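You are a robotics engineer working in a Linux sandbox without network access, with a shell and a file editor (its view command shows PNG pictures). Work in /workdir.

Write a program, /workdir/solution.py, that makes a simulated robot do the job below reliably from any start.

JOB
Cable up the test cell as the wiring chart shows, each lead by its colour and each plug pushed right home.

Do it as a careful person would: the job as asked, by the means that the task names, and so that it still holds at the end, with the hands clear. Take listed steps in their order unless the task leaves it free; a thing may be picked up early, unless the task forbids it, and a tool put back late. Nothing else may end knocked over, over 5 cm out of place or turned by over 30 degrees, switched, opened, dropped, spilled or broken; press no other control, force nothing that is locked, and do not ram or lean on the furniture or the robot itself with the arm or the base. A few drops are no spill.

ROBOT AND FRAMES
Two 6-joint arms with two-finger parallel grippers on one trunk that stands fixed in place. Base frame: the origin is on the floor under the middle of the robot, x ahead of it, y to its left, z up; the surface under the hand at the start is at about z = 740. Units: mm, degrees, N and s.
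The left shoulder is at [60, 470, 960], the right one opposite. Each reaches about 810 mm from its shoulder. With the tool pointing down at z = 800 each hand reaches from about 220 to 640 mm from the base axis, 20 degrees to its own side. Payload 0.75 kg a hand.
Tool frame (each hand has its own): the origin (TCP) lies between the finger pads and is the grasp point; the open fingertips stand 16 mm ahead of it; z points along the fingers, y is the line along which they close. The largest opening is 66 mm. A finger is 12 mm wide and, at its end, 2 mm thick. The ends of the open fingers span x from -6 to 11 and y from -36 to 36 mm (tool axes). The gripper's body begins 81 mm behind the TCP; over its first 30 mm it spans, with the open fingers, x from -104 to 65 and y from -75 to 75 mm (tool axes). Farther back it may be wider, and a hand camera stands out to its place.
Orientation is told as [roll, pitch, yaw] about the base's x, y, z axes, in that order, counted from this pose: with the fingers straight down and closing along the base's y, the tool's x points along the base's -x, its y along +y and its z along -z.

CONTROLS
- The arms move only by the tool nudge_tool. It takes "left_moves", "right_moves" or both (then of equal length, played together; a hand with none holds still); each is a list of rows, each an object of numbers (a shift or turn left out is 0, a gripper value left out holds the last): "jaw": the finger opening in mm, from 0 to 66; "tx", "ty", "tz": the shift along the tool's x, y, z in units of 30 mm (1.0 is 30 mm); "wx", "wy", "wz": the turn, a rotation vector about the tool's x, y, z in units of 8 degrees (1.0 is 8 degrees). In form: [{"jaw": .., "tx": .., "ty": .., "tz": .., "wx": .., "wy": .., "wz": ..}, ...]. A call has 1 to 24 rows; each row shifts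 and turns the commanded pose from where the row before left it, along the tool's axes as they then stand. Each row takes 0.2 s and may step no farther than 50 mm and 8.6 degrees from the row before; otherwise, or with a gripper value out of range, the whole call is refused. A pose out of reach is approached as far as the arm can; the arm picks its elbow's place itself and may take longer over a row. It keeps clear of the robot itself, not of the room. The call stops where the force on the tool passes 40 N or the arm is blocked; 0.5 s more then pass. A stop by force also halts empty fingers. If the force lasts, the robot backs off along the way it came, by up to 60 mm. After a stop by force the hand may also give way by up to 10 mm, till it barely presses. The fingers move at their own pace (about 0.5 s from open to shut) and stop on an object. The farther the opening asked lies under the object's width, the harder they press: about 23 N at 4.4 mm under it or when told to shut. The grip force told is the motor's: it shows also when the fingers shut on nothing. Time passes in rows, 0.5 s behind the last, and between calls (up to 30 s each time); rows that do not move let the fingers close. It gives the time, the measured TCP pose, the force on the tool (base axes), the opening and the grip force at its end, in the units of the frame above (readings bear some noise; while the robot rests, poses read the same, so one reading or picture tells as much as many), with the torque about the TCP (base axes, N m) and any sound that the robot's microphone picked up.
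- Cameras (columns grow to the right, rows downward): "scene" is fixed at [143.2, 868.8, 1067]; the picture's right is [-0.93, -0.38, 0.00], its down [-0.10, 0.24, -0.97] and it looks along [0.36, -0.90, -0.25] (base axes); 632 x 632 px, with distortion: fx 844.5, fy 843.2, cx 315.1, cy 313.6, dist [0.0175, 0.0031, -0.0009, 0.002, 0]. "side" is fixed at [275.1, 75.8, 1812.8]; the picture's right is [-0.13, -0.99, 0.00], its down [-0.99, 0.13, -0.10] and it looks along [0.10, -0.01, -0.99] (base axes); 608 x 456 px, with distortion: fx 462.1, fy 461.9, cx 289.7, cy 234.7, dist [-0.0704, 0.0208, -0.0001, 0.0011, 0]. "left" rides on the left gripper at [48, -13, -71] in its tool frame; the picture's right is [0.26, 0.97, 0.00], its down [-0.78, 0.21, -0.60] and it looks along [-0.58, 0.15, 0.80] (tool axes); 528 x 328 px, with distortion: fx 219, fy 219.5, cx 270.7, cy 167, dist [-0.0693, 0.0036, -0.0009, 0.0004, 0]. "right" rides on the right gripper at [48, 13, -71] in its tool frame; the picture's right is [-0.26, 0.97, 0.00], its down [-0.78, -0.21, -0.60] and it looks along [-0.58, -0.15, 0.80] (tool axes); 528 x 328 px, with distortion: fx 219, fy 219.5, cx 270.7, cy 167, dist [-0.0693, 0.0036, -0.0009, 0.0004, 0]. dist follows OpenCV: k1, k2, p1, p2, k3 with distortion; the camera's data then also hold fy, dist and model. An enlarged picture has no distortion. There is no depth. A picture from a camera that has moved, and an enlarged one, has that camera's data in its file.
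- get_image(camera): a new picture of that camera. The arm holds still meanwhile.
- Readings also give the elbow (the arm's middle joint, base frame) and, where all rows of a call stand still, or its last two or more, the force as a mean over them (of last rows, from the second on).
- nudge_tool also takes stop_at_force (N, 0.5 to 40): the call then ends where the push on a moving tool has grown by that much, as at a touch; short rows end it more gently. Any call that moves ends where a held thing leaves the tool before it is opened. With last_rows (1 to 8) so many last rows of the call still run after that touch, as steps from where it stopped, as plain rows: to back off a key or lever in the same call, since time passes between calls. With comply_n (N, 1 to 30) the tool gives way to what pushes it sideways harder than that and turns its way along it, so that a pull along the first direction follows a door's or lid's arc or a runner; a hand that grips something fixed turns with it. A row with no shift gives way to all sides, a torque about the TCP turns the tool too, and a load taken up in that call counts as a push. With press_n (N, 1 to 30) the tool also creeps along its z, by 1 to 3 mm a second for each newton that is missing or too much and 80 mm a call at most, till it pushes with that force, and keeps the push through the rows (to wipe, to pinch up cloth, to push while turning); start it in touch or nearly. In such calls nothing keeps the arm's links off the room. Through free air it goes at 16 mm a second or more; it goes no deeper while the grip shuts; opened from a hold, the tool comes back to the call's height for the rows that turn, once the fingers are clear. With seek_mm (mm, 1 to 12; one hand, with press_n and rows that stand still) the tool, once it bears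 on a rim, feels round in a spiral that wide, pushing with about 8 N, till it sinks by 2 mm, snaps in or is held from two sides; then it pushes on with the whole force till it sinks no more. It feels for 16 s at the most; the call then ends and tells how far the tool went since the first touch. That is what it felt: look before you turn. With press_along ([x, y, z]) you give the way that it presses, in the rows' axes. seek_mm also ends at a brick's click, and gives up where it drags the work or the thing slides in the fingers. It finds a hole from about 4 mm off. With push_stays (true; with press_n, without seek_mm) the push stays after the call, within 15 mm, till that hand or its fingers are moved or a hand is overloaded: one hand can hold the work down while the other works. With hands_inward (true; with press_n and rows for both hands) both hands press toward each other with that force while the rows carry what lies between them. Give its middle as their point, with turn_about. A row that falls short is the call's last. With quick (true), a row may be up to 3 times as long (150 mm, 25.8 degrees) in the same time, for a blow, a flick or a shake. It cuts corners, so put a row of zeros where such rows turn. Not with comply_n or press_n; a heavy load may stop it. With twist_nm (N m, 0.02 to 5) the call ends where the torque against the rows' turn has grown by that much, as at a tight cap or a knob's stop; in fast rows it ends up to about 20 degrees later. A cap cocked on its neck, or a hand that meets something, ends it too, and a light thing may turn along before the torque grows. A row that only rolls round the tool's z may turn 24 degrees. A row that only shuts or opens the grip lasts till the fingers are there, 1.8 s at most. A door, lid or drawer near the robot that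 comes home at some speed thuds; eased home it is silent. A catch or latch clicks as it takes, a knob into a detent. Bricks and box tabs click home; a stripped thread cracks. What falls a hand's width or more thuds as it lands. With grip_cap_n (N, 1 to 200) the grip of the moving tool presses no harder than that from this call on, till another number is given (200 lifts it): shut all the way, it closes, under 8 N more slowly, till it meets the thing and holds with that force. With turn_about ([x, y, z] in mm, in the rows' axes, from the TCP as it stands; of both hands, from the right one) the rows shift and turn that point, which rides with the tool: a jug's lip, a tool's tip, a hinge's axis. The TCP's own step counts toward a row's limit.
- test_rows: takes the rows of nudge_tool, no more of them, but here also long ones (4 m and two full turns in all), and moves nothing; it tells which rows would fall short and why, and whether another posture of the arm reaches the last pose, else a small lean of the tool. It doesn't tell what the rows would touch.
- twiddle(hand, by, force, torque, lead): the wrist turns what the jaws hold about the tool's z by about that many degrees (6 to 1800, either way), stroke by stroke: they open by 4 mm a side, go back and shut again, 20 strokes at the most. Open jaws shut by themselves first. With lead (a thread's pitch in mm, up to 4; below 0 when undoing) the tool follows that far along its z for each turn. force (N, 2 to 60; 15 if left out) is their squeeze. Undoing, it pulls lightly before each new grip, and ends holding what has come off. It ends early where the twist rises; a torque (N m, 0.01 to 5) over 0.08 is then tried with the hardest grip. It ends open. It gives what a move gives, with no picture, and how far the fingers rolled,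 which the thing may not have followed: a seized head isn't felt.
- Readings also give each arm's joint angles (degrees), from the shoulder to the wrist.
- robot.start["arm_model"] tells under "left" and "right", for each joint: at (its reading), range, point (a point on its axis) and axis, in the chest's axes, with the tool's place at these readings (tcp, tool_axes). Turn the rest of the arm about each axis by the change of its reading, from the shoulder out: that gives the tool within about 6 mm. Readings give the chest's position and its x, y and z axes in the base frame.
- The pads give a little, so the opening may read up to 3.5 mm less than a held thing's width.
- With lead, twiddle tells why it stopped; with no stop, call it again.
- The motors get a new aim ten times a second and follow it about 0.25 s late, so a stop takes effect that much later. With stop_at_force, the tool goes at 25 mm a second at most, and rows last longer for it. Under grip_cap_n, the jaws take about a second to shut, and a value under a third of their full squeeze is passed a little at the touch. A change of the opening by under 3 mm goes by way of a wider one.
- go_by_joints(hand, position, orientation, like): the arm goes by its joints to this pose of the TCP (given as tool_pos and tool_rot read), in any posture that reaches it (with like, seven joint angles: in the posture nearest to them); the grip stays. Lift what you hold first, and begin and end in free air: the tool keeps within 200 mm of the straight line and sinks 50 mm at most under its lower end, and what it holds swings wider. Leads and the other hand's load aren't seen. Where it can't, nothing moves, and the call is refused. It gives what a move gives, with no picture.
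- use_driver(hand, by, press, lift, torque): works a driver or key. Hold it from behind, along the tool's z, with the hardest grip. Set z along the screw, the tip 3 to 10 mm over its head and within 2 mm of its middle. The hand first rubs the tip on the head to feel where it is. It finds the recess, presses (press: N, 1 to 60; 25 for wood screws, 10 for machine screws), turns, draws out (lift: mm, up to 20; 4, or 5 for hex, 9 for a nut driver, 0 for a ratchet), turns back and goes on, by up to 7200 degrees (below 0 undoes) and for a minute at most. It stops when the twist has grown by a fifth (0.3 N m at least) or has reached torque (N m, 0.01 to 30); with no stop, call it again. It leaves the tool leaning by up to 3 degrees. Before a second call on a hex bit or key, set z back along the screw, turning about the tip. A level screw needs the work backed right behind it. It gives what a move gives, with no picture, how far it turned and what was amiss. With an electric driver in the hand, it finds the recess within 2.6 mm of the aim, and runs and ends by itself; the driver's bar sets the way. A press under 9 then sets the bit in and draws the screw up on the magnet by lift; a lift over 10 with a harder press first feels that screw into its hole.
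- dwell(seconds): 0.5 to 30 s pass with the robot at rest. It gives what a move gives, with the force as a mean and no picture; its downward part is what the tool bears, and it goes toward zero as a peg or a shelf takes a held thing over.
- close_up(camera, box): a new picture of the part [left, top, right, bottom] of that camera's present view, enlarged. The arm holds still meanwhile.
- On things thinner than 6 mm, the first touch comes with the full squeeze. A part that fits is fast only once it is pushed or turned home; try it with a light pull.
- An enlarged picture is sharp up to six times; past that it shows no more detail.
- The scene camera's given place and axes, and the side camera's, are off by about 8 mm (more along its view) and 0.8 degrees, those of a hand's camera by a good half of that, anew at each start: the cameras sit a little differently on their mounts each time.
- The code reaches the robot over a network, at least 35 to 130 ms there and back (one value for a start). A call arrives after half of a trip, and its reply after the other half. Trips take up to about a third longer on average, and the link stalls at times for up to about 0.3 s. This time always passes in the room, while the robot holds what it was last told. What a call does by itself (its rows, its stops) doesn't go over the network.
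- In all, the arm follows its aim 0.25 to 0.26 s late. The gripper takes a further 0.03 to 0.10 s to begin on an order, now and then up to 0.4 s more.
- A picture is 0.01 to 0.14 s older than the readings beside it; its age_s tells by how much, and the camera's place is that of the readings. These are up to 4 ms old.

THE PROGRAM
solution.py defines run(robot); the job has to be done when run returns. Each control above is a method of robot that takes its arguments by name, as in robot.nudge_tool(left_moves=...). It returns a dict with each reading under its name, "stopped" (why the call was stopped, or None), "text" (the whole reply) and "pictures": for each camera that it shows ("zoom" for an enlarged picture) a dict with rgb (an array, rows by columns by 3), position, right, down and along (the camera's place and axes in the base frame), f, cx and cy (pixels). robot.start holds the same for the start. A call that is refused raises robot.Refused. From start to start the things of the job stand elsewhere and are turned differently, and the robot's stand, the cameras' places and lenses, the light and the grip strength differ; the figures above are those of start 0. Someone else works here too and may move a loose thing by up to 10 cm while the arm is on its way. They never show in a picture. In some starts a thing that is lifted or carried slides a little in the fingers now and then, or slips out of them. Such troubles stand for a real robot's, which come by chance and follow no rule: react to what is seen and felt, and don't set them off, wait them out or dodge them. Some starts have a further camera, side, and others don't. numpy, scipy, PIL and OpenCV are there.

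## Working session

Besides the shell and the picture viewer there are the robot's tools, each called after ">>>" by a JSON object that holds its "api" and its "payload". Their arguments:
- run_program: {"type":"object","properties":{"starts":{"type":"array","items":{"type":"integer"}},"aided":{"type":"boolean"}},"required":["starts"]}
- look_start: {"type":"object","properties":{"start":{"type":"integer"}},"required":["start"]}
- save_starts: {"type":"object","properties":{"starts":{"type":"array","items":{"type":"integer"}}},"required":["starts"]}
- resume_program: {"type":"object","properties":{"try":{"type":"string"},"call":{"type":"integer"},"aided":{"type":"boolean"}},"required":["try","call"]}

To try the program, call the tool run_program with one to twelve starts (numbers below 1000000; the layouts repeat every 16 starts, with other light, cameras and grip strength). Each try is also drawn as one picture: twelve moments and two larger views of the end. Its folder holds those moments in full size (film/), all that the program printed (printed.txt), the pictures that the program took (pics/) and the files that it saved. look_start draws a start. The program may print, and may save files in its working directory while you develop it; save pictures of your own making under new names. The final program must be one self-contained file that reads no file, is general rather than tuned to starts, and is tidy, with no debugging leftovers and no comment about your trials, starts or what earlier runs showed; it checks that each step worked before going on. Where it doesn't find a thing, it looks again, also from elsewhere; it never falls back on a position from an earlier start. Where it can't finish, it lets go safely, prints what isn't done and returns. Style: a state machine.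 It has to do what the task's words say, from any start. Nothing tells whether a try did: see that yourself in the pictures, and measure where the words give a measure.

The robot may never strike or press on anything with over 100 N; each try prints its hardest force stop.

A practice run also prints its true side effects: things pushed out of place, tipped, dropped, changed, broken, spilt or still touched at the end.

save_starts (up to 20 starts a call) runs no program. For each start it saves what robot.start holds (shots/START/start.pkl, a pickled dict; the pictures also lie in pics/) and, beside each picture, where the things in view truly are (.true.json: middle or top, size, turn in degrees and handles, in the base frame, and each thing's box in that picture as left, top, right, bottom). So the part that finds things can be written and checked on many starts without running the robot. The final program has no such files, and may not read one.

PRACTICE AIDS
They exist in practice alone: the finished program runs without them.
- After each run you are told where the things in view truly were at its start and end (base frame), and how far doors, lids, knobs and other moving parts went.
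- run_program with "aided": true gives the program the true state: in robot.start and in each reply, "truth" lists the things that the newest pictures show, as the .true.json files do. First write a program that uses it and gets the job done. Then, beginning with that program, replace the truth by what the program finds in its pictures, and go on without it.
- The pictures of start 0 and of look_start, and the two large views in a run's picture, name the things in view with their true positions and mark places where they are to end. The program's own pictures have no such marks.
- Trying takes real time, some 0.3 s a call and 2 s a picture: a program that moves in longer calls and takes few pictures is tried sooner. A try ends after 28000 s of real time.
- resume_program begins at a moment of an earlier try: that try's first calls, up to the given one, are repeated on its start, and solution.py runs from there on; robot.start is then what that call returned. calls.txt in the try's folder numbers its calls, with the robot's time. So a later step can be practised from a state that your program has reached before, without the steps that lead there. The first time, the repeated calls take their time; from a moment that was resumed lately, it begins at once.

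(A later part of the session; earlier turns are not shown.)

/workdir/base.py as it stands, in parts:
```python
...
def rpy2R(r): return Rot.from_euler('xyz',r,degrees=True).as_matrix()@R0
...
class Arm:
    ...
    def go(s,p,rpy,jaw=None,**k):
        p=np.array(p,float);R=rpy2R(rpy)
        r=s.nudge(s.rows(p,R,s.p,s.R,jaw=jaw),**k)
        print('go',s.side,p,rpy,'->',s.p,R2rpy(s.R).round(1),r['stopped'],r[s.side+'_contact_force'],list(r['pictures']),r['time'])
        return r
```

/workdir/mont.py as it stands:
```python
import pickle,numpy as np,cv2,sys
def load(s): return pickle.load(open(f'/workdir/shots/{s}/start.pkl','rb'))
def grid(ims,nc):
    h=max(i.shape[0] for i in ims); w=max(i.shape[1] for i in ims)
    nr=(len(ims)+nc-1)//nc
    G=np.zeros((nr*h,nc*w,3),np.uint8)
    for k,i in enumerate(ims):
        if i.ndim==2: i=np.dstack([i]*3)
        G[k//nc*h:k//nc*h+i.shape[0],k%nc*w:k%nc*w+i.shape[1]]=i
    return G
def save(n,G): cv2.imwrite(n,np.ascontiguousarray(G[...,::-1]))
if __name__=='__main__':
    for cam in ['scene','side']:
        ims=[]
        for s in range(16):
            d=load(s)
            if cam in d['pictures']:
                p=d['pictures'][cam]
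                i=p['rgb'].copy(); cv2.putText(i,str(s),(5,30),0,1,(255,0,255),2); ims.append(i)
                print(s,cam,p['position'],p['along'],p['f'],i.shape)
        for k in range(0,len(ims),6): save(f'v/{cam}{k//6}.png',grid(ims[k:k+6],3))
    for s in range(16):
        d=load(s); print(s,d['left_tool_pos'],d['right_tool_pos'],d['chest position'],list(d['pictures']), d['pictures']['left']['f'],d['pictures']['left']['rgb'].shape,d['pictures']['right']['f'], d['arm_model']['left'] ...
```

View /workdir/v/m.png

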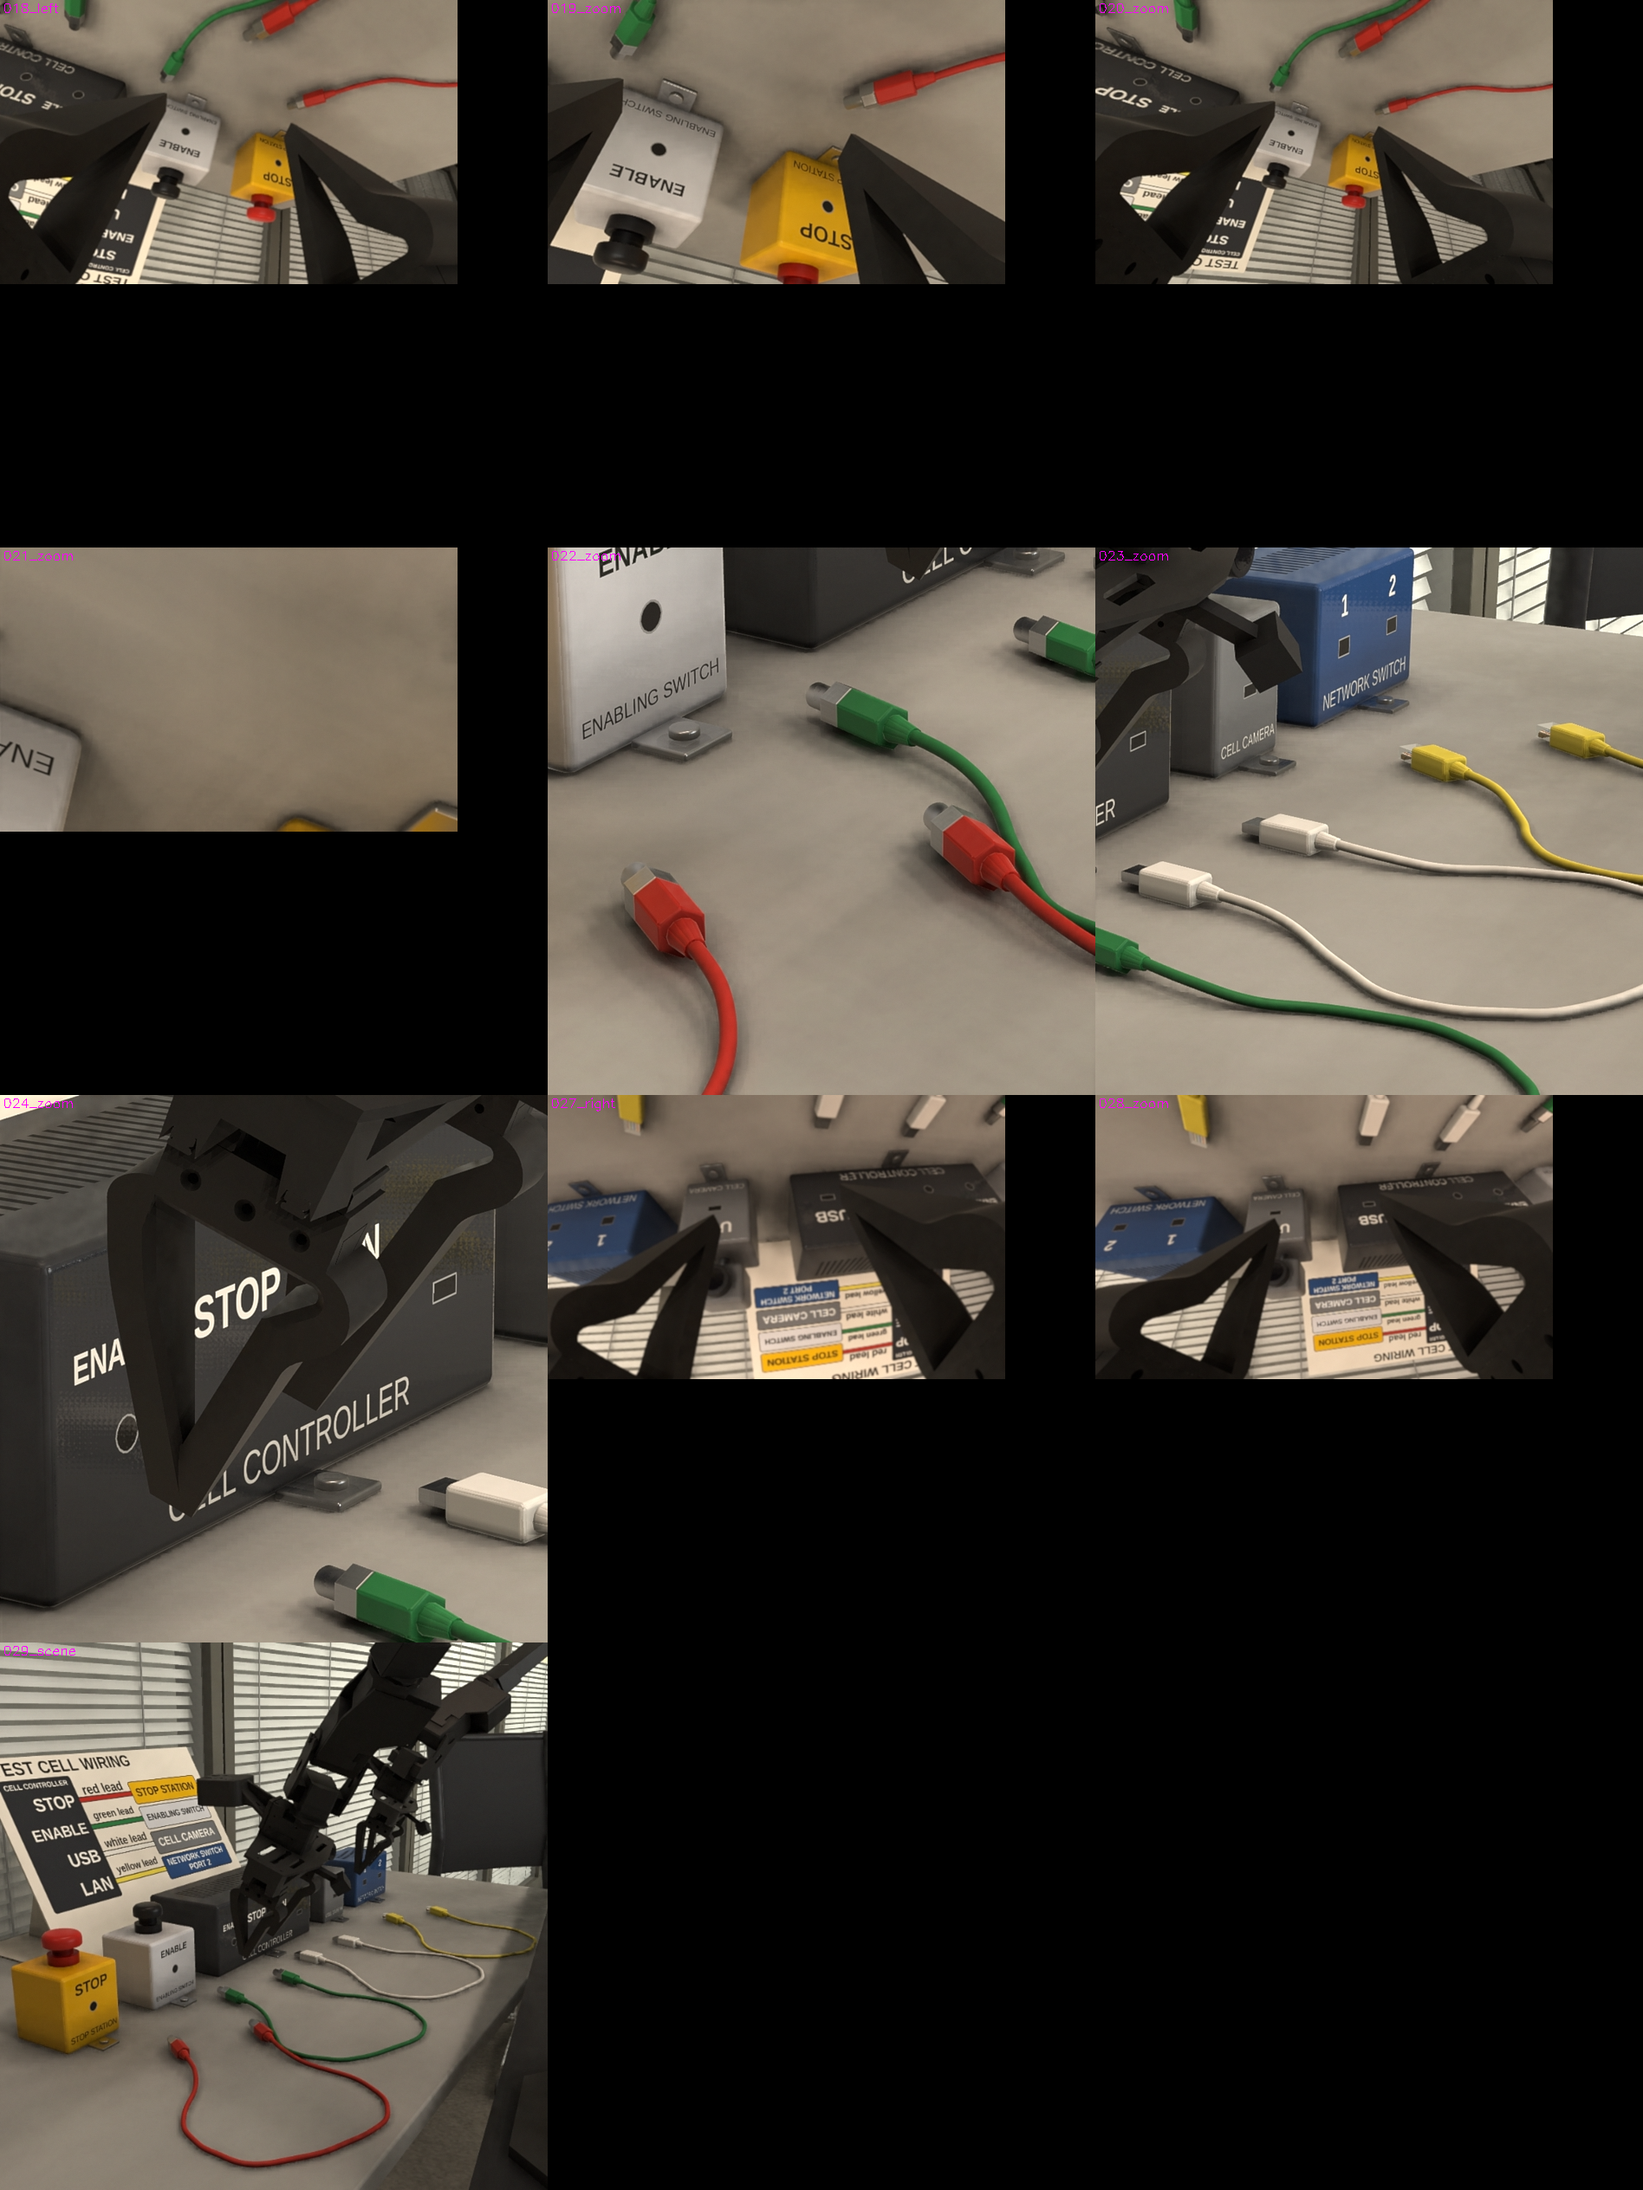

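```bash
cd /workdir; cat >> base.py <<'E'
class Cam:
    def __init__(s,p):
        s.rgb=p.get('rgb'); s.p=np.array(p['position'],float)
        M=np.array([p['right'],p['down'],p['along']],float).T
        u,_,v=np.linalg.svd(M); s.R=u@v
        s.K=np.array([[p['f'],0,p['cx']],[0,p.get('fy',p['f']),p['cy']],[0,0,1.]])
        s.d=np.array(p.get('dist',[0]*5),float)
    def proj(s,X):
        X=(np.array(X,float).reshape(-1,3)-s.p)@s.R
        return cv2.projectPoints(X,np.zeros(3),np.zeros(3),s.K,s.d)[0].reshape(-1,2)
    def ray(s,uv):
        n=cv2.undistortPoints(np.array(uv,float).reshape(-1,1,2),s.K,s.d).reshape(-1,2)
        return np.c_[n,np.ones(len(n))]@s.R.T
    def onz(s,uv,z):
        r=s.ray(uv); return s.p+r*((z-s.p[2])/r[:,2])[:,None]
def loadcam(f):
    import json
    p=json.load(open(f[:-4]+'.json')); p['rgb']=cv2.imread(f)[...,::-1].copy(); return Cam(p)
E
python3 -c "
from base import *
c=loadcam('start0/pics/000_scene.png')
print(c.onz([(22,455),(78,476),(135,452),(170,424),(225,405),(251,384),(358,338),(372,324),(396,315),(410,304),(445,292)],740).round())
"
cat base.py > solution.py; cat >> solution.py <<'E'
def run(robot):
    L=Arm(robot,'left');Rr=Arm(robot,'right')
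    for A,ys in((L,(320,200,90,0)),(Rr,(-60,-180,-290))):
        for y in ys:
            for x,z,t in((440,850,-35),(450,815,-55)):
                A.go([x,y,z],[0,t,-8],jaw=0)
                robot.get_image(camera=A.side)
                robot.close_up(camera=A.side,box=[150,0,400,155])
        A.go([330,250 if A is L else -250,1000],[0,0,0])
E
```

```text
[[ 669.  298.  740.]
 [ 593.  316.  740.]
 [ 576.  253.  740.]
 [ 582.  181.  740.]
 [ 556.  112.  740.]
 [ 560.   41.  740.]
 [ 508. -184.  740.]
 [ 513. -261.  740.]
 [ 495. -323.  740.]
 [ 495. -397.  740.]
 [ 463. -500.  740.]]
```

>>> {"api": "run_program", "payload": {"starts": [0]}}

```text
start 0: the program ran to its end; ended at 31 s after 44 calls; force stops 0; side effects: none; picture: runs/003_start0/film.png
truly, at the start (base frame, mm): red lead middle [357.0, 366.0, 743.0]; red plug middle [487.0, 315.0, 747.0], turned -130.0 degrees; red plug middle [429.0, 246.0, 747.0], turned -130.0 degrees; green lead middle [361.0, 183.0, 743.0]; green plug middle [500.0, 170.0, 747.0], turned -114.0 degrees; green plug middle [464.0, 88.0, 747.0], turned -114.0 degrees; white lead middle [326.0, -5.0, 743.0]; white plug middle [466.0, 1.0, 746.0], turned -106.0 degrees; white plug middle [441.0, -85.0, 746.0], turned -106.0 degrees; yellow lead middle [278.0, -182.0, 743.0]; yellow plug middle [410.0, -228.0, 746.0], turned -128.0 degrees; yellow plug middle [355.0, -299.0, 746.0], turned -128.0 degrees
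truly, at the end (base frame, mm): red lead middle [357.0, 366.0, 743.0]; red plug middle [487.0, 315.0, 747.0], turned -130.0 degrees; red plug middle [429.0, 246.0, 747.0], turned -130.0 degrees; green lead middle [361.0, 183.0, 743.0]; green plug middle [500.0, 170.0, 747.0], turned -114.0 degrees; green plug middle [464.0, 88.0, 747.0], turned -114.0 degrees; white lead middle [326.0, -5.0, 743.0]; white plug middle [466.0, 1.0, 746.0], turned -106.0 degrees; white plug middle [441.0, -85.0, 746.0], turned -106.0 degrees; yellow lead middle [278.0, -182.0, 743.0]; yellow plug middle [410.0, -228.0, 746.0], turned -128.0 degrees; yellow plug middle [355.0, -299.0, 746.0], turned -128.0 degrees
go left [440. 320. 850.] [0, -35, -8] -> [443.1 316.1 854.3] [ -1.  -35.7  -6.6] None [1.0, -1.1, 2.0] [] 2.1
go left [450. 320. 815.] [0, -55, -8] -> [449.8 322.  815.2] [  0.3 -54.6  -8.9] None [0.6, 0.1, 2.2] [] 3.9
go left [440. 200. 850.] [0, -35, -8] -> [435.6 202.7 844.9] [  1.1 -34.9  -9.3] None [-3.0, 3.3, 1.0] [] 5.8
go left [450. 200. 815.] [0, -55, -8] -> [454.2 195.9 820.1] [ -1.7 -55.2  -6. ] None [2.0, -1.0, 2.9] [] 7.5
go left [440.  90. 850.] [0, -35, -8] -> [437.8  94.7 845.2] [  0.9 -35.3  -8.7] None [-3.7, 7.1, 2.1] [] 9.1
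go left [450.  90. 815.] [0, -55, -8] -> [451.5  86.6 819.3] [ -1.4 -54.5  -6.3] None [1.0, -1.1, 2.7] [] 10.7
go left [440.   0. 850.] [0, -35, -8] -> [438.2   4.  843.9] [  1.2 -35.3  -9.4] None [-5.1, 8.1, 1.2] [] 12.3
go left [450.   0. 815.] [0, -55, -8] -> [451.7  -3.4 818.3] [ -1.1 -54.4  -6.6] None [1.0, -0.3, 2.2] [] 13.9
go left [ 330.  250. 1000.] [0, 0, 0] -> [326.  249.3 992. ] [ 1.1  0.  -0.3] None [1.2, -0.8, -3.3] [] 17.2
go right [440. -60. 850.] [0, -35, -8] -> [438.5 -63.4 850.4] [ -0.1 -34.6  -8.1] None [-4.7, -7.4, 2.2] [] 19.4
go right [450. -60. 815.] [0, -55, -8] -> [452.6 -53.4 819.8] [  1.4 -55.2  -9.3] None [0.4, -0.5, 2.9] [] 21.0
go right [ 440. -180.  850.] [0, -35, -8] -> [ 440.1 -183.1  841.8] [ -1.7 -35.2  -6.9] None [5.1, 6.3, -3.8] [] 22.8
go right [ 450. -180.  815.] [0, -55, -8] -> [ 452.5 -176.6  824.5] [  2.7 -54.7 -10.2] None [0.2, -0.4, 2.5] [] 24.5
go right [ 440. -290.  850.] [0, -35, -8] -> [ 438.1 -289.9  842.3] [ -1.2 -34.9  -7.3] None [5.4, 3.6, -4.8] [] 26.4
go right [ 450. -290.  815.] [0, -55, -8] -> [ 452.8 -290.2  822.8] [  1.8 -55.3  -9.6] None [1.1, 1.0, 2.9] [] 28.0
go right [ 330. -250. 1000.] [0, 0, 0] -> [ 324.9 -251.1  990.9] [-1.3  0.6  0.4] None [-0.9, 0.0, -4.8] [] 30.9
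```

```bash
cd /workdir; cat > showp.py <<'E'
import sys,glob
from mont import *
fs=[]
for a in sys.argv[2:]: fs+=sorted(glob.glob(a))
ims=[]
for f in fs:
    i=cv2.imread(f)[...,::-1].copy()
    if i.shape[0]==328: i=i[::-1,::-1].copy()
    cv2.putText(i,f.split('/')[-1][:-4],(3,14),0,.5,(255,0,255),1); ims.append(i)
save('v/m.png',grid(ims,int(sys.argv[1]))); print(len(fs))
E
python3 showp.py 3 'runs/003_start0/pics/0*zoom.png' runs/003_start0/pics/005_left.png; ls runs/003_start0/pics/*png
```

```text
15
runs/003_start0/pics/000_left.png
runs/003_start0/pics/000_right.png
runs/003_start0/pics/000_scene.png
runs/003_start0/pics/000_side.png
runs/003_start0/pics/002_left.png
runs/003_start0/pics/003_zoom.png
runs/003_start0/pics/005_left.png
runs/003_start0/pics/006_zoom.png
runs/003_start0/pics/009_left.png
runs/003_start0/pics/010_zoom.png
runs/003_start0/pics/012_left.png
runs/003_start0/pics/013_zoom.png
runs/003_start0/pics/015_left.png
runs/003_start0/pics/016_zoom.png
runs/003_start0/pics/018_left.png
runs/003_start0/pics/020_zoom.png
runs/003_start0/pics/022_left.png
runs/003_start0/pics/023_zoom.png
runs/003_start0/pics/025_left.png
runs/003_start0/pics/026_zoom.png
runs/003_start0/pics/030_right.png
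runs/003_start0/pics/031_zoom.png
runs/003_start0/pics/033_right.png
runs/003_start0/pics/034_zoom.png
runs/003_start0/pics/037_right.png
runs/003_start0/pics/038_zoom.png
runs/003_start0/pics/040_right.png
runs/003_start0/pics/041_zoom.png
runs/003_start0/pics/043_right.png
runs/003_start0/pics/044_zoom.png
runs/003_start0/pics/047_right.png
runs/003_start0/pics/048_zoom.png
```

View /workdir/v/m.png

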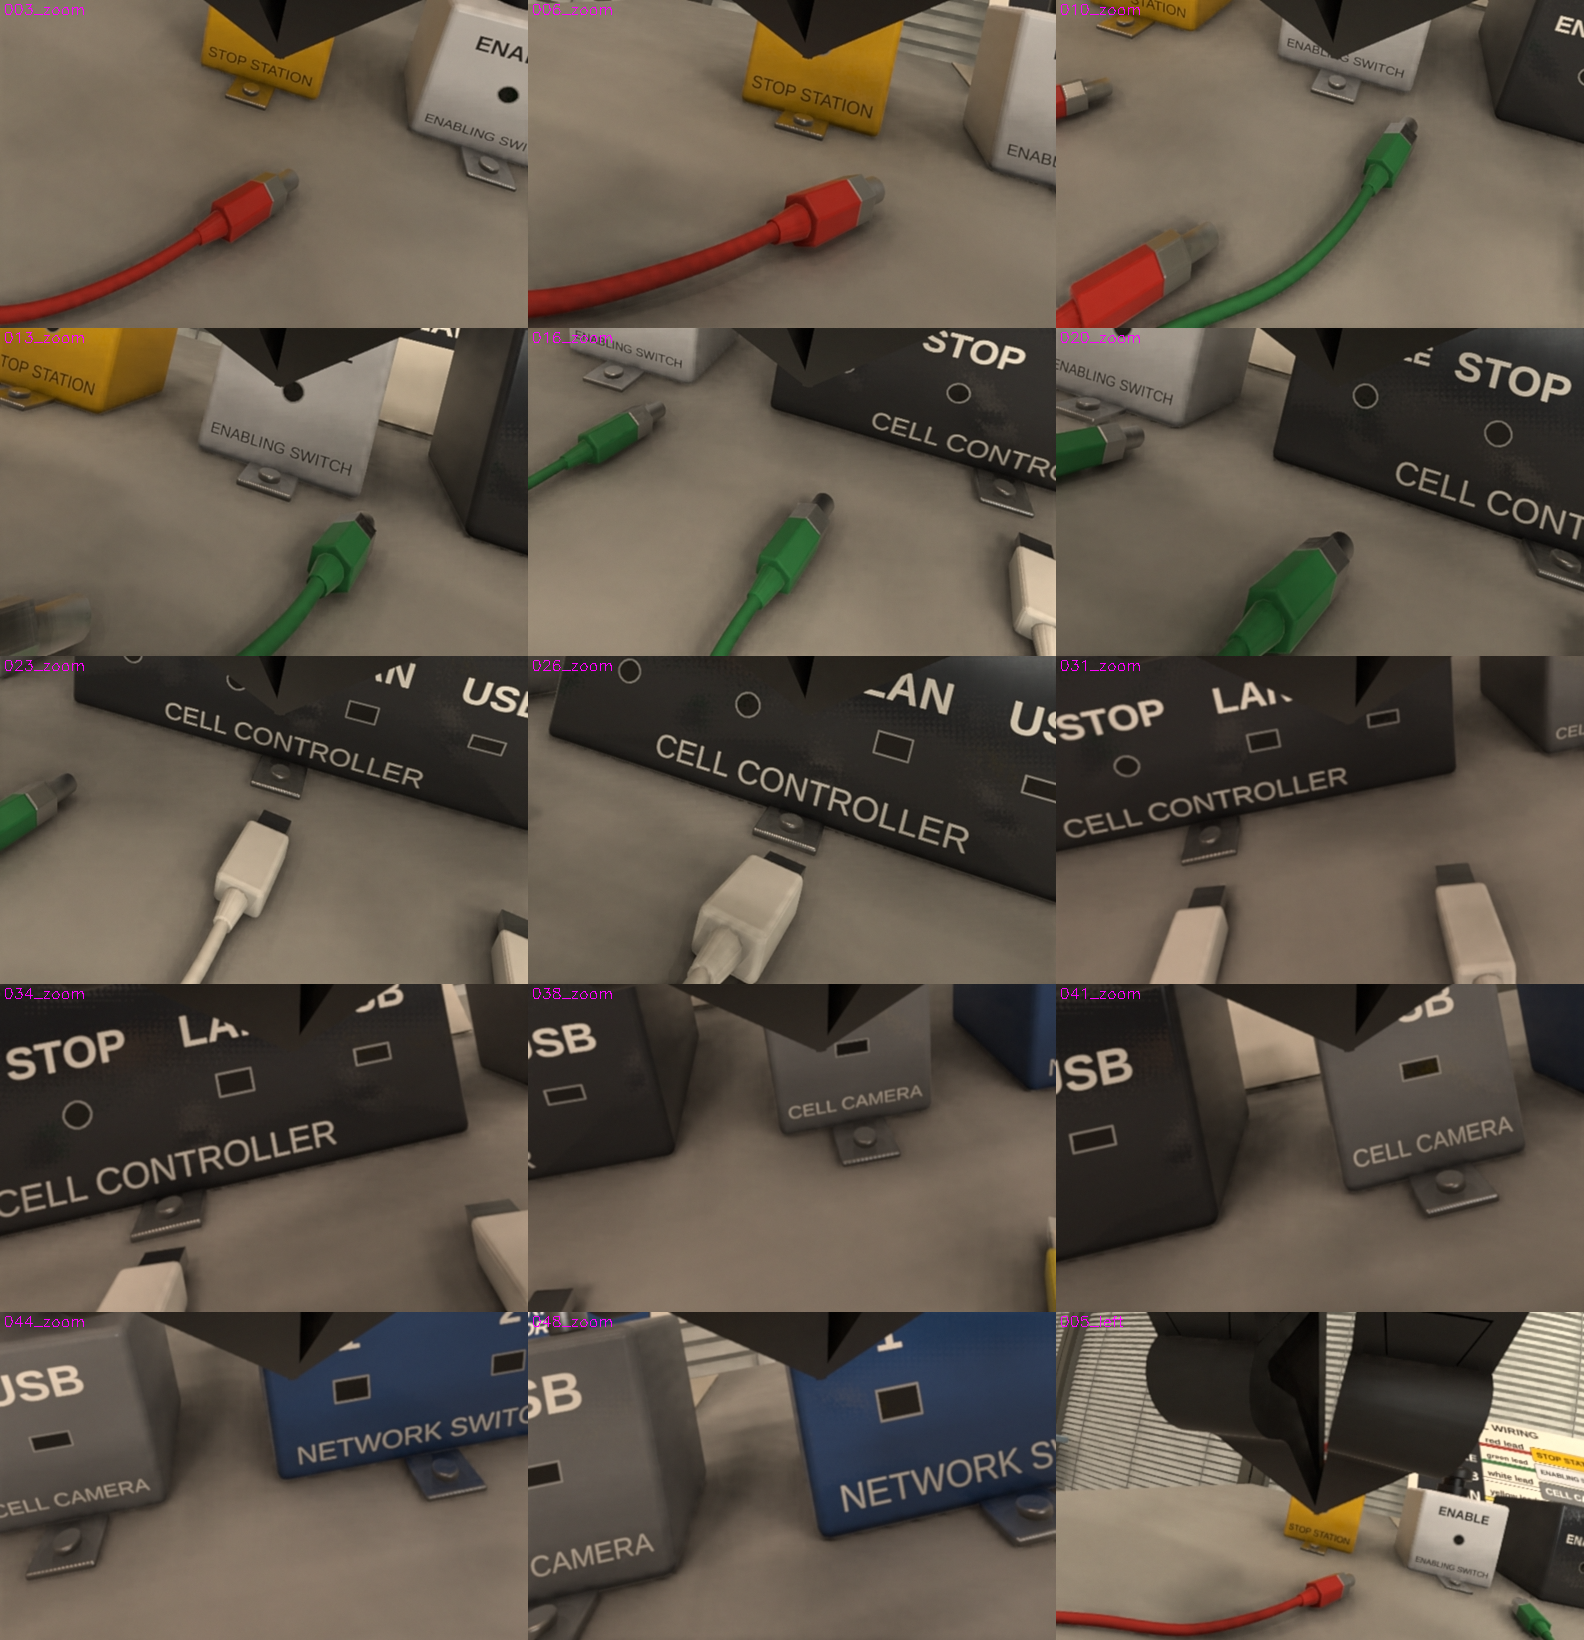

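```bash
cd /workdir; cat >> base.py <<'E'
def campose(A):
    if not hasattr(A,'tc'):
        c=Cam(A.robot.start['pictures'][A.side]); p=np.array(A.robot.start[A.side+'_tool_pos']); R=rpy2R(A.robot.start[A.side+'_tool_rot'])
        A.tc=(R.T@(c.p-p),R.T@c.R)
    c=Cam(A.robot.start['pictures'][A.side]); c.p=A.p+A.R@A.tc[0]; c.R=A.R@A.tc[1]; return c
def zoom(A,X,m=10):
    uv=campose(A).proj(X); lo=uv.min(0)-m; hi=uv.max(0)+m
    lo=np.maximum(lo,0); hi=np.minimum(hi,[528,328])
    return Cam(A.robot.close_up(camera=A.side,box=[int(lo[0]),int(lo[1]),int(hi[0]),int(hi[1])])['pictures']['zoom'])
E
cat base.py > solution.py; cat >> solution.py <<'E'
def run(robot):
    L=Arm(robot,'left');Rr=Arm(robot,'right')
    for A,ts in((L,((595,290,45),(575,175,45),(545,0,120),(555,55,60))),(Rr,((545,0,120),(535,-55,60),(515,-175,40),(500,-290,65)))):
        for x,y,w in ts:
            for dx,dy,z,t in((-160,0,860,-68),(-140,-30 if A is L else 30,890,-50)):
                A.go([x+dx,y+dy+25,z],[0,t,-10],jaw=66)
                zoom(A,[[x,y-w,740],[x,y+w,740],[x,y-w,820],[x,y+w,820]],8)
        A.go([330,250 if A is L else -250,1000],[0,0,0])
E
```

```text
(no output)
```

>>> {"api": "run_program", "payload": {"starts": [0]}}

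```text
start 0: the program ran to its end; ended at 32 s after 34 calls; force stops 0; side effects: none; picture: runs/004_start0/film.png
truly, at the start (base frame, mm): red lead middle [357.0, 366.0, 743.0]; red plug middle [487.0, 315.0, 747.0], turned -130.0 degrees; red plug middle [429.0, 246.0, 747.0], turned -130.0 degrees; green lead middle [361.0, 183.0, 743.0]; green plug middle [500.0, 170.0, 747.0], turned -114.0 degrees; green plug middle [464.0, 88.0, 747.0], turned -114.0 degrees; white lead middle [326.0, -5.0, 743.0]; white plug middle [466.0, 1.0, 746.0], turned -106.0 degrees; white plug middle [441.0, -85.0, 746.0], turned -106.0 degrees; yellow lead middle [278.0, -182.0, 743.0]; yellow plug middle [410.0, -228.0, 746.0], turned -128.0 degrees; yellow plug middle [355.0, -299.0, 746.0], turned -128.0 degrees
truly, at the end (base frame, mm): red lead middle [357.0, 366.0, 743.0]; red plug middle [487.0, 315.0, 747.0], turned -130.0 degrees; red plug middle [429.0, 246.0, 747.0], turned -130.0 degrees; green lead middle [361.0, 183.0, 743.0]; green plug middle [500.0, 170.0, 747.0], turned -114.0 degrees; green plug middle [464.0, 88.0, 747.0], turned -114.0 degrees; white lead middle [326.0, -5.0, 743.0]; white plug middle [466.0, 1.0, 746.0], turned -106.0 degrees; white plug middle [441.0, -85.0, 746.0], turned -106.0 degrees; yellow lead middle [278.0, -182.0, 743.0]; yellow plug middle [410.0, -228.0, 746.0], turned -128.0 degrees; yellow plug middle [355.0, -299.0, 746.0], turned -128.0 degrees
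go left [435. 315. 860.] [0, -68, -10] -> [437.9 311.2 865.2] [ -2.3 -68.4  -7.5] None [1.9, -1.5, 2.9] [] 3.0
go left [455. 285. 890.] [0, -50, -10] -> [448.9 288.5 877.9] [  1.9 -49.2 -12. ] None [0.0, -1.7, -3.6] [] 4.5
go left [415. 200. 860.] [0, -68, -10] -> [418.5 199.7 869.1] [ -1.  -68.3  -9.1] None [-3.2, 4.4, 2.6] [] 6.0
go left [435. 170. 890.] [0, -50, -10] -> [433.  171.7 879.6] [  2.  -49.6 -11.7] None [0.9, -0.7, -4.8] [] 7.5
go left [385.  25. 860.] [0, -68, -10] -> [389.5  23.8 873.5] [ -2.8 -68.3  -7.2] None [-2.4, 6.2, 3.3] [] 9.4
go left [405.  -5. 890.] [0, -50, -10] -> [402.8  -4.1 881. ] [  1.7 -50.  -11.4] None [-0.5, 2.6, -2.4] [] 10.9
go left [395.  80. 860.] [0, -68, -10] -> [396.7  76.3 858.4] [ -1.9 -67.6  -8.1] None [3.0, -6.9, -5.9] [] 12.4
go left [415.  50. 890.] [0, -50, -10] -> [413.5  55.5 886.4] [  1.8 -50.4 -11.5] None [-0.2, -0.9, -4.3] [] 13.7
go left [ 330.  250. 1000.] [0, 0, 0] -> [328.3 248.8 998.6] [-1.2  0.6  0.1] None [0.2, -1.1, -4.8] [] 16.2
go right [385.  25. 860.] [0, -68, -10] -> [386.1  23.3 860.3] [ -0.9 -67.6  -9.3] None [-3.4, -12.2, 2.5] [] 19.2
go right [405.  55. 890.] [0, -50, -10] -> [403.6  55.9 892.2] [  0.3 -50.9 -10. ] None [-4.7, -14.4, 1.2] [] 20.5
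go right [375. -30. 860.] [0, -68, -10] -> [375.9 -30.1 847.6] [ -2.4 -67.   -8. ] None [3.2, 9.2, -7.0] [] 22.1
go right [395.   0. 890.] [0, -50, -10] -> [393.4  -4.3 886.5] [ -1.2 -50.7  -8.9] None [0.5, 1.5, -4.6] [] 23.4
go right [ 355. -150.  860.] [0, -68, -10] -> [ 356.2 -143.   864.5] [  3.3 -67.6 -13.3] None [3.0, 6.1, -7.0] [] 25.3
go right [ 375. -120.  890.] [0, -50, -10] -> [ 373.4 -126.2  886.5] [ -1.2 -50.2  -8.9] None [0.0, 0.6, -4.2] [] 26.6
go right [ 340. -265.  860.] [0, -68, -10] -> [ 343.5 -257.6  869.1] [  5.2 -67.6 -15.4] None [1.1, 0.7, 1.9] [] 28.3
go right [ 360. -235.  890.] [0, -50, -10] -> [ 355.1 -239.9  882.6] [ -2.3 -50.1  -7.7] None [-0.3, -0.4, -5.4] [] 29.7
go right [ 330. -250. 1000.] [0, 0, 0] -> [ 328.7 -249.7 1003.5] [ 1.  -0.7 -0. ] None [-6.1, -3.5, -2.5] [] 32.2
```

```bash
cd /workdir; python3 showp.py 4 'runs/004_start0/pics/0*zoom.png'
```

```text
16
```

View /workdir/v/m.png

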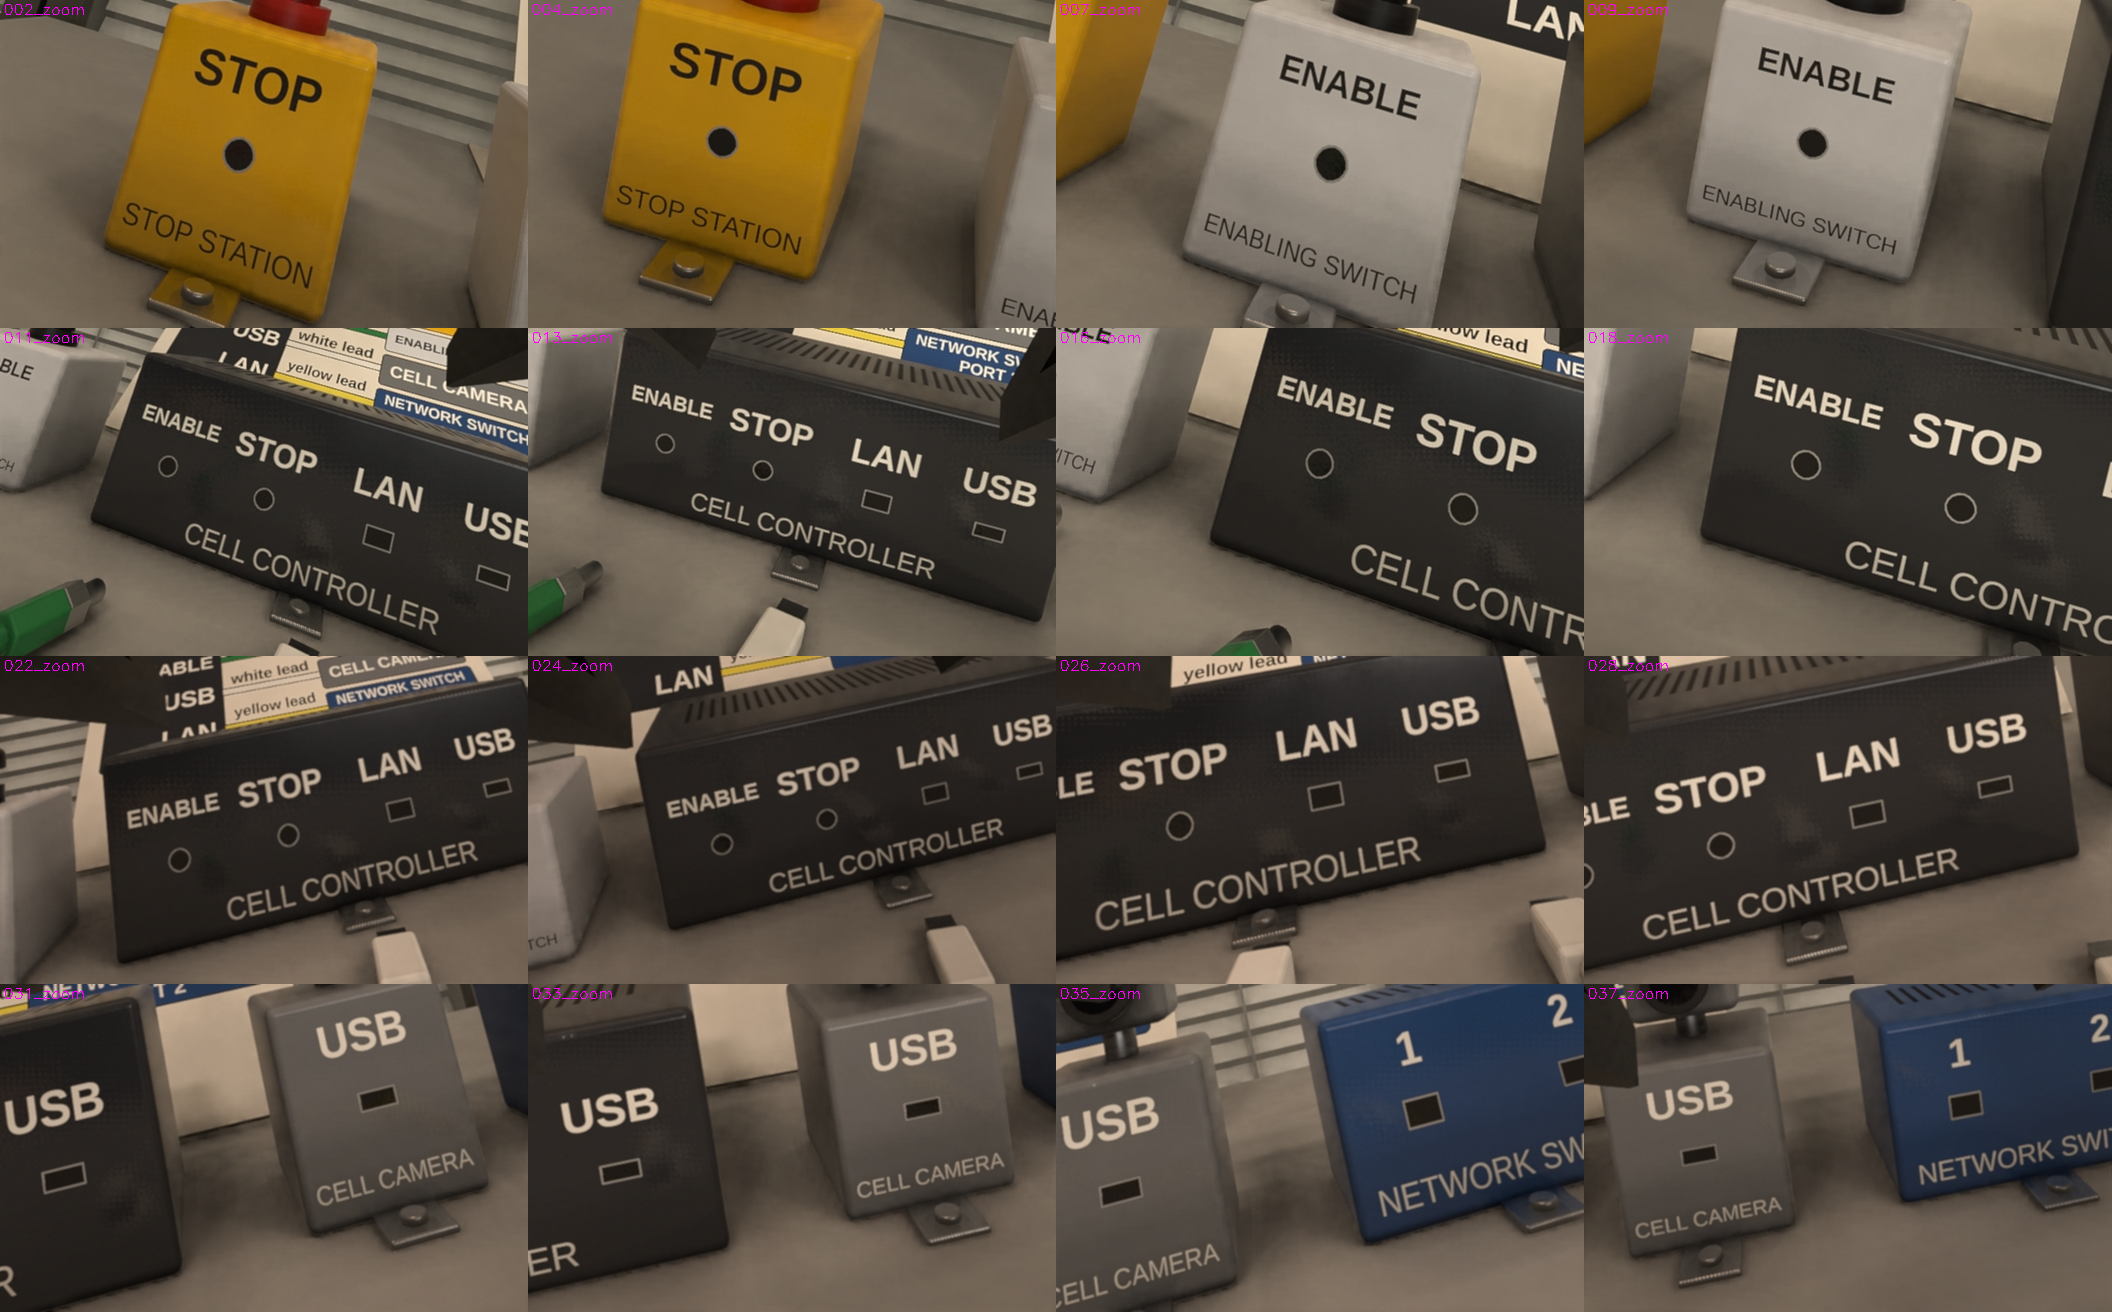

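```bash
cd /workdir; cat > faces1.py <<'E'
from base import *
from mont import grid,save
from scipy.optimize import least_squares
import pickle
def P(n): return loadcam(f'runs/004_start0/pics/{n:03d}_zoom.png')
def P3(n): return loadcam(f'runs/003_start0/pics/{n:03d}_zoom.png')
def o(pts): return np.array([[527-(x%528),327-(y%328)] for x,y in pts],float)
# points: same physical marks in several views (montage coordinates)
V={'stop':[(P(2),o([(238,154),(212,68),(307,95),(131,213),(302,273)]),[0,1,2,3,4]),
           (P(4),o([(722,142),(686,60),(787,85),(624,194),(792,243)]),[0,1,2,3,4])],
   'enable':[(P(7),o([(1331,163),(1291,70),(1409,104),(1211,223),(1408,291)]),[0,1,2,3,4]),
           (P(9),o([(1812,143),(1769,60),(1884,90),(1709,192),(1890,245)]),[0,1,2,3,4])],
   'ctrl':[(P(13),o([(665,443),(763,470),(877,502),(988,533),(699,502),(926,567)]),[0,1,2,3,4,5]),
           (P(11),o([(168,466),(264,499),(378,538),(493,577),(193,535),(430,620)]),[0,1,2,3,4,5]),
           (P(22),o([(179,860),(288,835),(400,810),(497,788),(236,908),(469,852)]),[0,1,2,3,4,5]),
           (P(24),o([(722,844),(827,819),(935,793),(1030,771),(777,882),(996,827)]),[0,1,2,3,4,5]),
           (P(26),o([(1180,825),(1326,796),(1452,770),(1106,917),(1410,849)]),[1,2,3,4,5]),
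           (P(28),o([(1721,845),(1867,814),(1995,786),(1654,927),(1949,860)]),[1,2,3,4,5])],
   'cam':[(P(31),o([(378,1099),(331,1041),(391,1027),(323,1195),(466,1159)]),[0,1,2,3,4]),
          (P(33),o([(923,1108),(883,1055),(943,1044),(863,1189),(997,1161)]),[0,1,2,3,4]),
          (P(37),o([(1699,1155),(1660,1104),(1719,1095),(1641,1230),(1775,1205)]),[0,1,2,3,4])]}
for name,vs in V.items():
    n=max(max(v[2]) for v in vs)+1
    X=[]
    for k in range(n):
        A=np.zeros((3,3));b=np.zeros(3)
        for c,uv,ids in vs:
            if k in ids:
                d=c.ray(uv[ids.index(k)])[0]; d/=np.linalg.norm(d); M=np.eye(3)-np.outer(d,d); A+=M;b+=M@c.p
        X.append(np.linalg.solve(A,b))
    print(name,np.round(X,1).tolist())
E
python3 faces1.py
```

```text
stop [[556.0, 306.2, 798.2], [559.5, 320.1, 818.3], [552.6, 291.2, 818.6], [561.9, 331.7, 775.1], [548.8, 282.3, 776.3]]
enable [[534.3, 181.8, 800.5], [540.6, 198.2, 819.6], [531.0, 165.0, 820.1], [542.9, 209.2, 776.7], [530.5, 155.7, 777.2]]
ctrl [[518.8, 58.6, 798.2], [518.6, 8.1, 793.0], [508.0, -44.3, 791.0], [495.7, -90.7, 790.5], [525.0, 36.0, 769.7], [501.3, -69.6, 767.5]]
cam [[507.6, -223.3, 784.6], [510.9, -212.8, 807.8], [504.5, -235.1, 807.0], [514.9, -196.1, 759.3], [503.1, -248.4, 756.6]]
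```

```bash
cd /workdir; cat > faces2.py <<'E'
exec(open('faces1.py').read().split('for name,vs')[0])
V['sw']=[(P(35),o([(1423,1111),(1408,1049),(1561,1010),(1390,1204),(1572,1143)]),[0,1,2,3,4]),
         (P(37),o([(1966,1105),(1959,1054),(2099,1028),(1926,1174),(2075,1140)]),[0,1,2,3,4])]
G={'stop':[(0,0),(-16,23),(16,23),(-29,-28),(29,-28)],'enable':[(0,0),(-19,23),(19,23),(-31,-28),(31,-28)],
 'ctrl':[(-75,0),(-25,0),(25,0),(75,0),(-52,-28),(52,-28)],'cam':[(0,0),(-11,23),(11,23),(-27,-28),(27,-28)],'sw':[(-25,0),(-25,23),(25,23),(-43,-28),(22,-28)]}
S=6
def X3(uv): uv=np.array(uv,float).reshape(-1,2); return np.c_[uv,np.zeros(len(uv))]
def Hof(c,x): 
    R=cv2.Rodrigues(x[:3])[0]; return c.K@np.c_[R[:,0],R[:,1],x[3:]]
def ap(H,p): return cv2.perspectiveTransform(np.array(p,float).reshape(-1,1,2),H).reshape(-1,2)
def hp(g,s=S*2.5): g=np.log(g.astype(np.float32)+10); return cv2.GaussianBlur(g,(0,0),1)-cv2.GaussianBlur(g,(0,0),s)
out={};ims=[]
for name,vs in V.items():
    g=np.array(G[name],float); W={'ctrl':115,'sw':65}.get(name,45)
    A=np.array([[1/S,0,-W],[0,-1/S,45],[0,0,1]]); size=(2*W*S,92*S)
    xs=[]
    for c,uv,ids in vs:
        ok,r,t=cv2.solvePnP(X3(g[ids]),uv,c.K,None,flags=cv2.SOLVEPNP_IPPE); xs.append(np.r_[r.ravel(),t.ravel()])
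    # homographies onto the first view's rectified frame
    Hs=[Hof(vs[0][0],xs[0])]
    g0=ap(np.linalg.inv(Hs[0]),vs[0][1])
    def rect(c,H): return cv2.warpPerspective(c.rgb,H@A,size,flags=cv2.WARP_INVERSE_MAP|cv2.INTER_CUBIC)
    ref=hp(cv2.cvtColor(rect(vs[0][0],Hs[0]),cv2.COLOR_RGB2GRAY))
    pts=[];
    gr=np.array([(u,v) for u in np.arange(-W+8,W-8,4) for v in (-28,0,23)])
    px=ap(np.linalg.inv(A),gr).round().astype(int); gr=ap(A,px)
    obs=[(np.arange(len(gr)),ap(Hs[0],gr))]
    for (c,uv,ids),x in list(zip(vs,xs))[1:]:
        H=cv2.findHomography(g0[ids],uv)[0] if name!='ctrl' else Hof(c,x)
        for it in range(3):
            im=hp(cv2.cvtColor(rect(c,H),cv2.COLOR_RGB2GRAY)); a=[];b=[]
            for k,(x_,y_) in enumerate(px):
                r=7*S;s=[18,8,4][it]
                T=ref[y_-r:y_+r+1,x_-r:x_+r+1]; I=im[y_-r-s:y_+r+s+1,max(0,x_-r-s):x_+r+s+1]
                if I.shape!=(2*(r+s)+1,)*2 or T[r//2:-r//2,r//2:-r//2].std()<0.08 or abs(gr[k,0])>{'ctrl':92,'sw':45,'cam':24}.get(name,28): continue
                m=cv2.matchTemplate(I,T,cv2.TM_CCOEFF_NORMED); j,i=np.unravel_index(m.argmax(),m.shape)
                if m.max()<.85 or not(0<i<2*s and 0<j<2*s): continue
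                sub=lambda l,c_,r_:(l-r_)/(2*(l-2*c_+r_))
                a.append(k);b.append((x_+i-s+sub(*m[j,i-1:i+2]),y_+j-s+sub(*m[j-1:j+2,i])))
            b=ap(H@A,b);H,inl=cv2.findHomography(gr[a],b,cv2.RANSAC,1.0 if it==2 else 3);inl=inl.ravel()>0
        obs.append((np.array(a)[inl],b[inl])); Hs.append(H); print(name,inl.sum(),len(inl))
    c0=vs[0][0]
    def res(z):
        z=z.reshape(-1,6); p=ap(np.linalg.inv(Hof(c0,z[0])),obs[0][1])
        r=[(ap(Hof(v[0],zz),p[a])-b).ravel() for v,zz,(a,b) in list(zip(vs,z,obs))[1:]]
        q=ap(np.linalg.inv(Hof(c0,z[0])),vs[0][1])
        if name=='ctrl': r.append(10*np.r_[q[0]-g[0],q[3]-g[3]])
        elif name=='sw': r.append(10*np.r_[q[0]-g[0],q[2]-q[1]-(50,0)])
        else: r.append(10*np.r_[q[0]-g[0],q[3,1]-q[4,1],q[3,1]+q[4,1]+56])
        return np.concatenate(r)
    s=least_squares(res,np.concatenate(xs),x_scale=np.tile([.01,.01,.01,1,1,1],len(xs))); z=s.x.reshape(-1,6)
    print(name,'rms',np.sqrt((s.fun**2).mean()),ap(np.linalg.inv(Hof(c0,z[0])),vs[0][1]).round(2).tolist())
    out[name]=[(v[0],zz) for v,zz in zip(vs,z)]
    st=np.array([rect(v[0],Hof(v[0],zz)) for v,zz in zip(vs,z)]).astype(float); m=(st.sum(3,keepdims=True)>0)
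    im=(st.sum(0)/np.maximum(m.sum(0),1)).astype(np.uint8)
    for u in range(-W+5,W,10): cv2.line(im,((u+W)*S,0),((u+W)*S,8 if u else 20),(255,0,255))
    for v in range(-40,45,10): cv2.line(im,(0,(45-v)*S),(8 if v else 20,(45-v)*S),(255,0,255))
    ims.append(im)
pickle.dump(out,open('faceviews.pkl','wb'))
save('v/m.png',grid([np.hstack([ims[0],ims[1],ims[3]]),np.hstack([ims[2],ims[4]])],1))
E
python3 faces2.py
```

```text
stop 31 31
stop rms 0.06081242365933627 [[0.0, -0.0], [-17.01, 24.3], [18.52, 24.77], [-31.03, -28.0], [30.42, -28.0]]
enable 32 32
enable rms 0.05660676565167046 [[0.0, 0.0], [-20.71, 23.91], [20.66, 24.24], [-33.69, -28.0], [32.53, -28.0]]
ctrl 85 85
ctrl 88 88
ctrl 87 87
ctrl 76 76
ctrl 76 76
ctrl rms 0.08089206035107678 [[-75.0, 0.0], [-26.3, 0.14], [26.76, 0.03], [75.0, -0.0], [-53.35, -23.45], [53.59, -22.62]]
cam 27 27
cam 27 27
cam rms 0.09360786958377998 [[0.0, -0.0], [-13.38, 24.64], [11.84, 24.87], [-28.89, -28.0], [28.65, -28.0]]
sw 26 26
sw rms 0.04064263121143003 [[-25.0, -0.0], [-24.94, 17.62], [25.06, 17.62], [-40.67, -21.21], [16.44, -19.04]]
```

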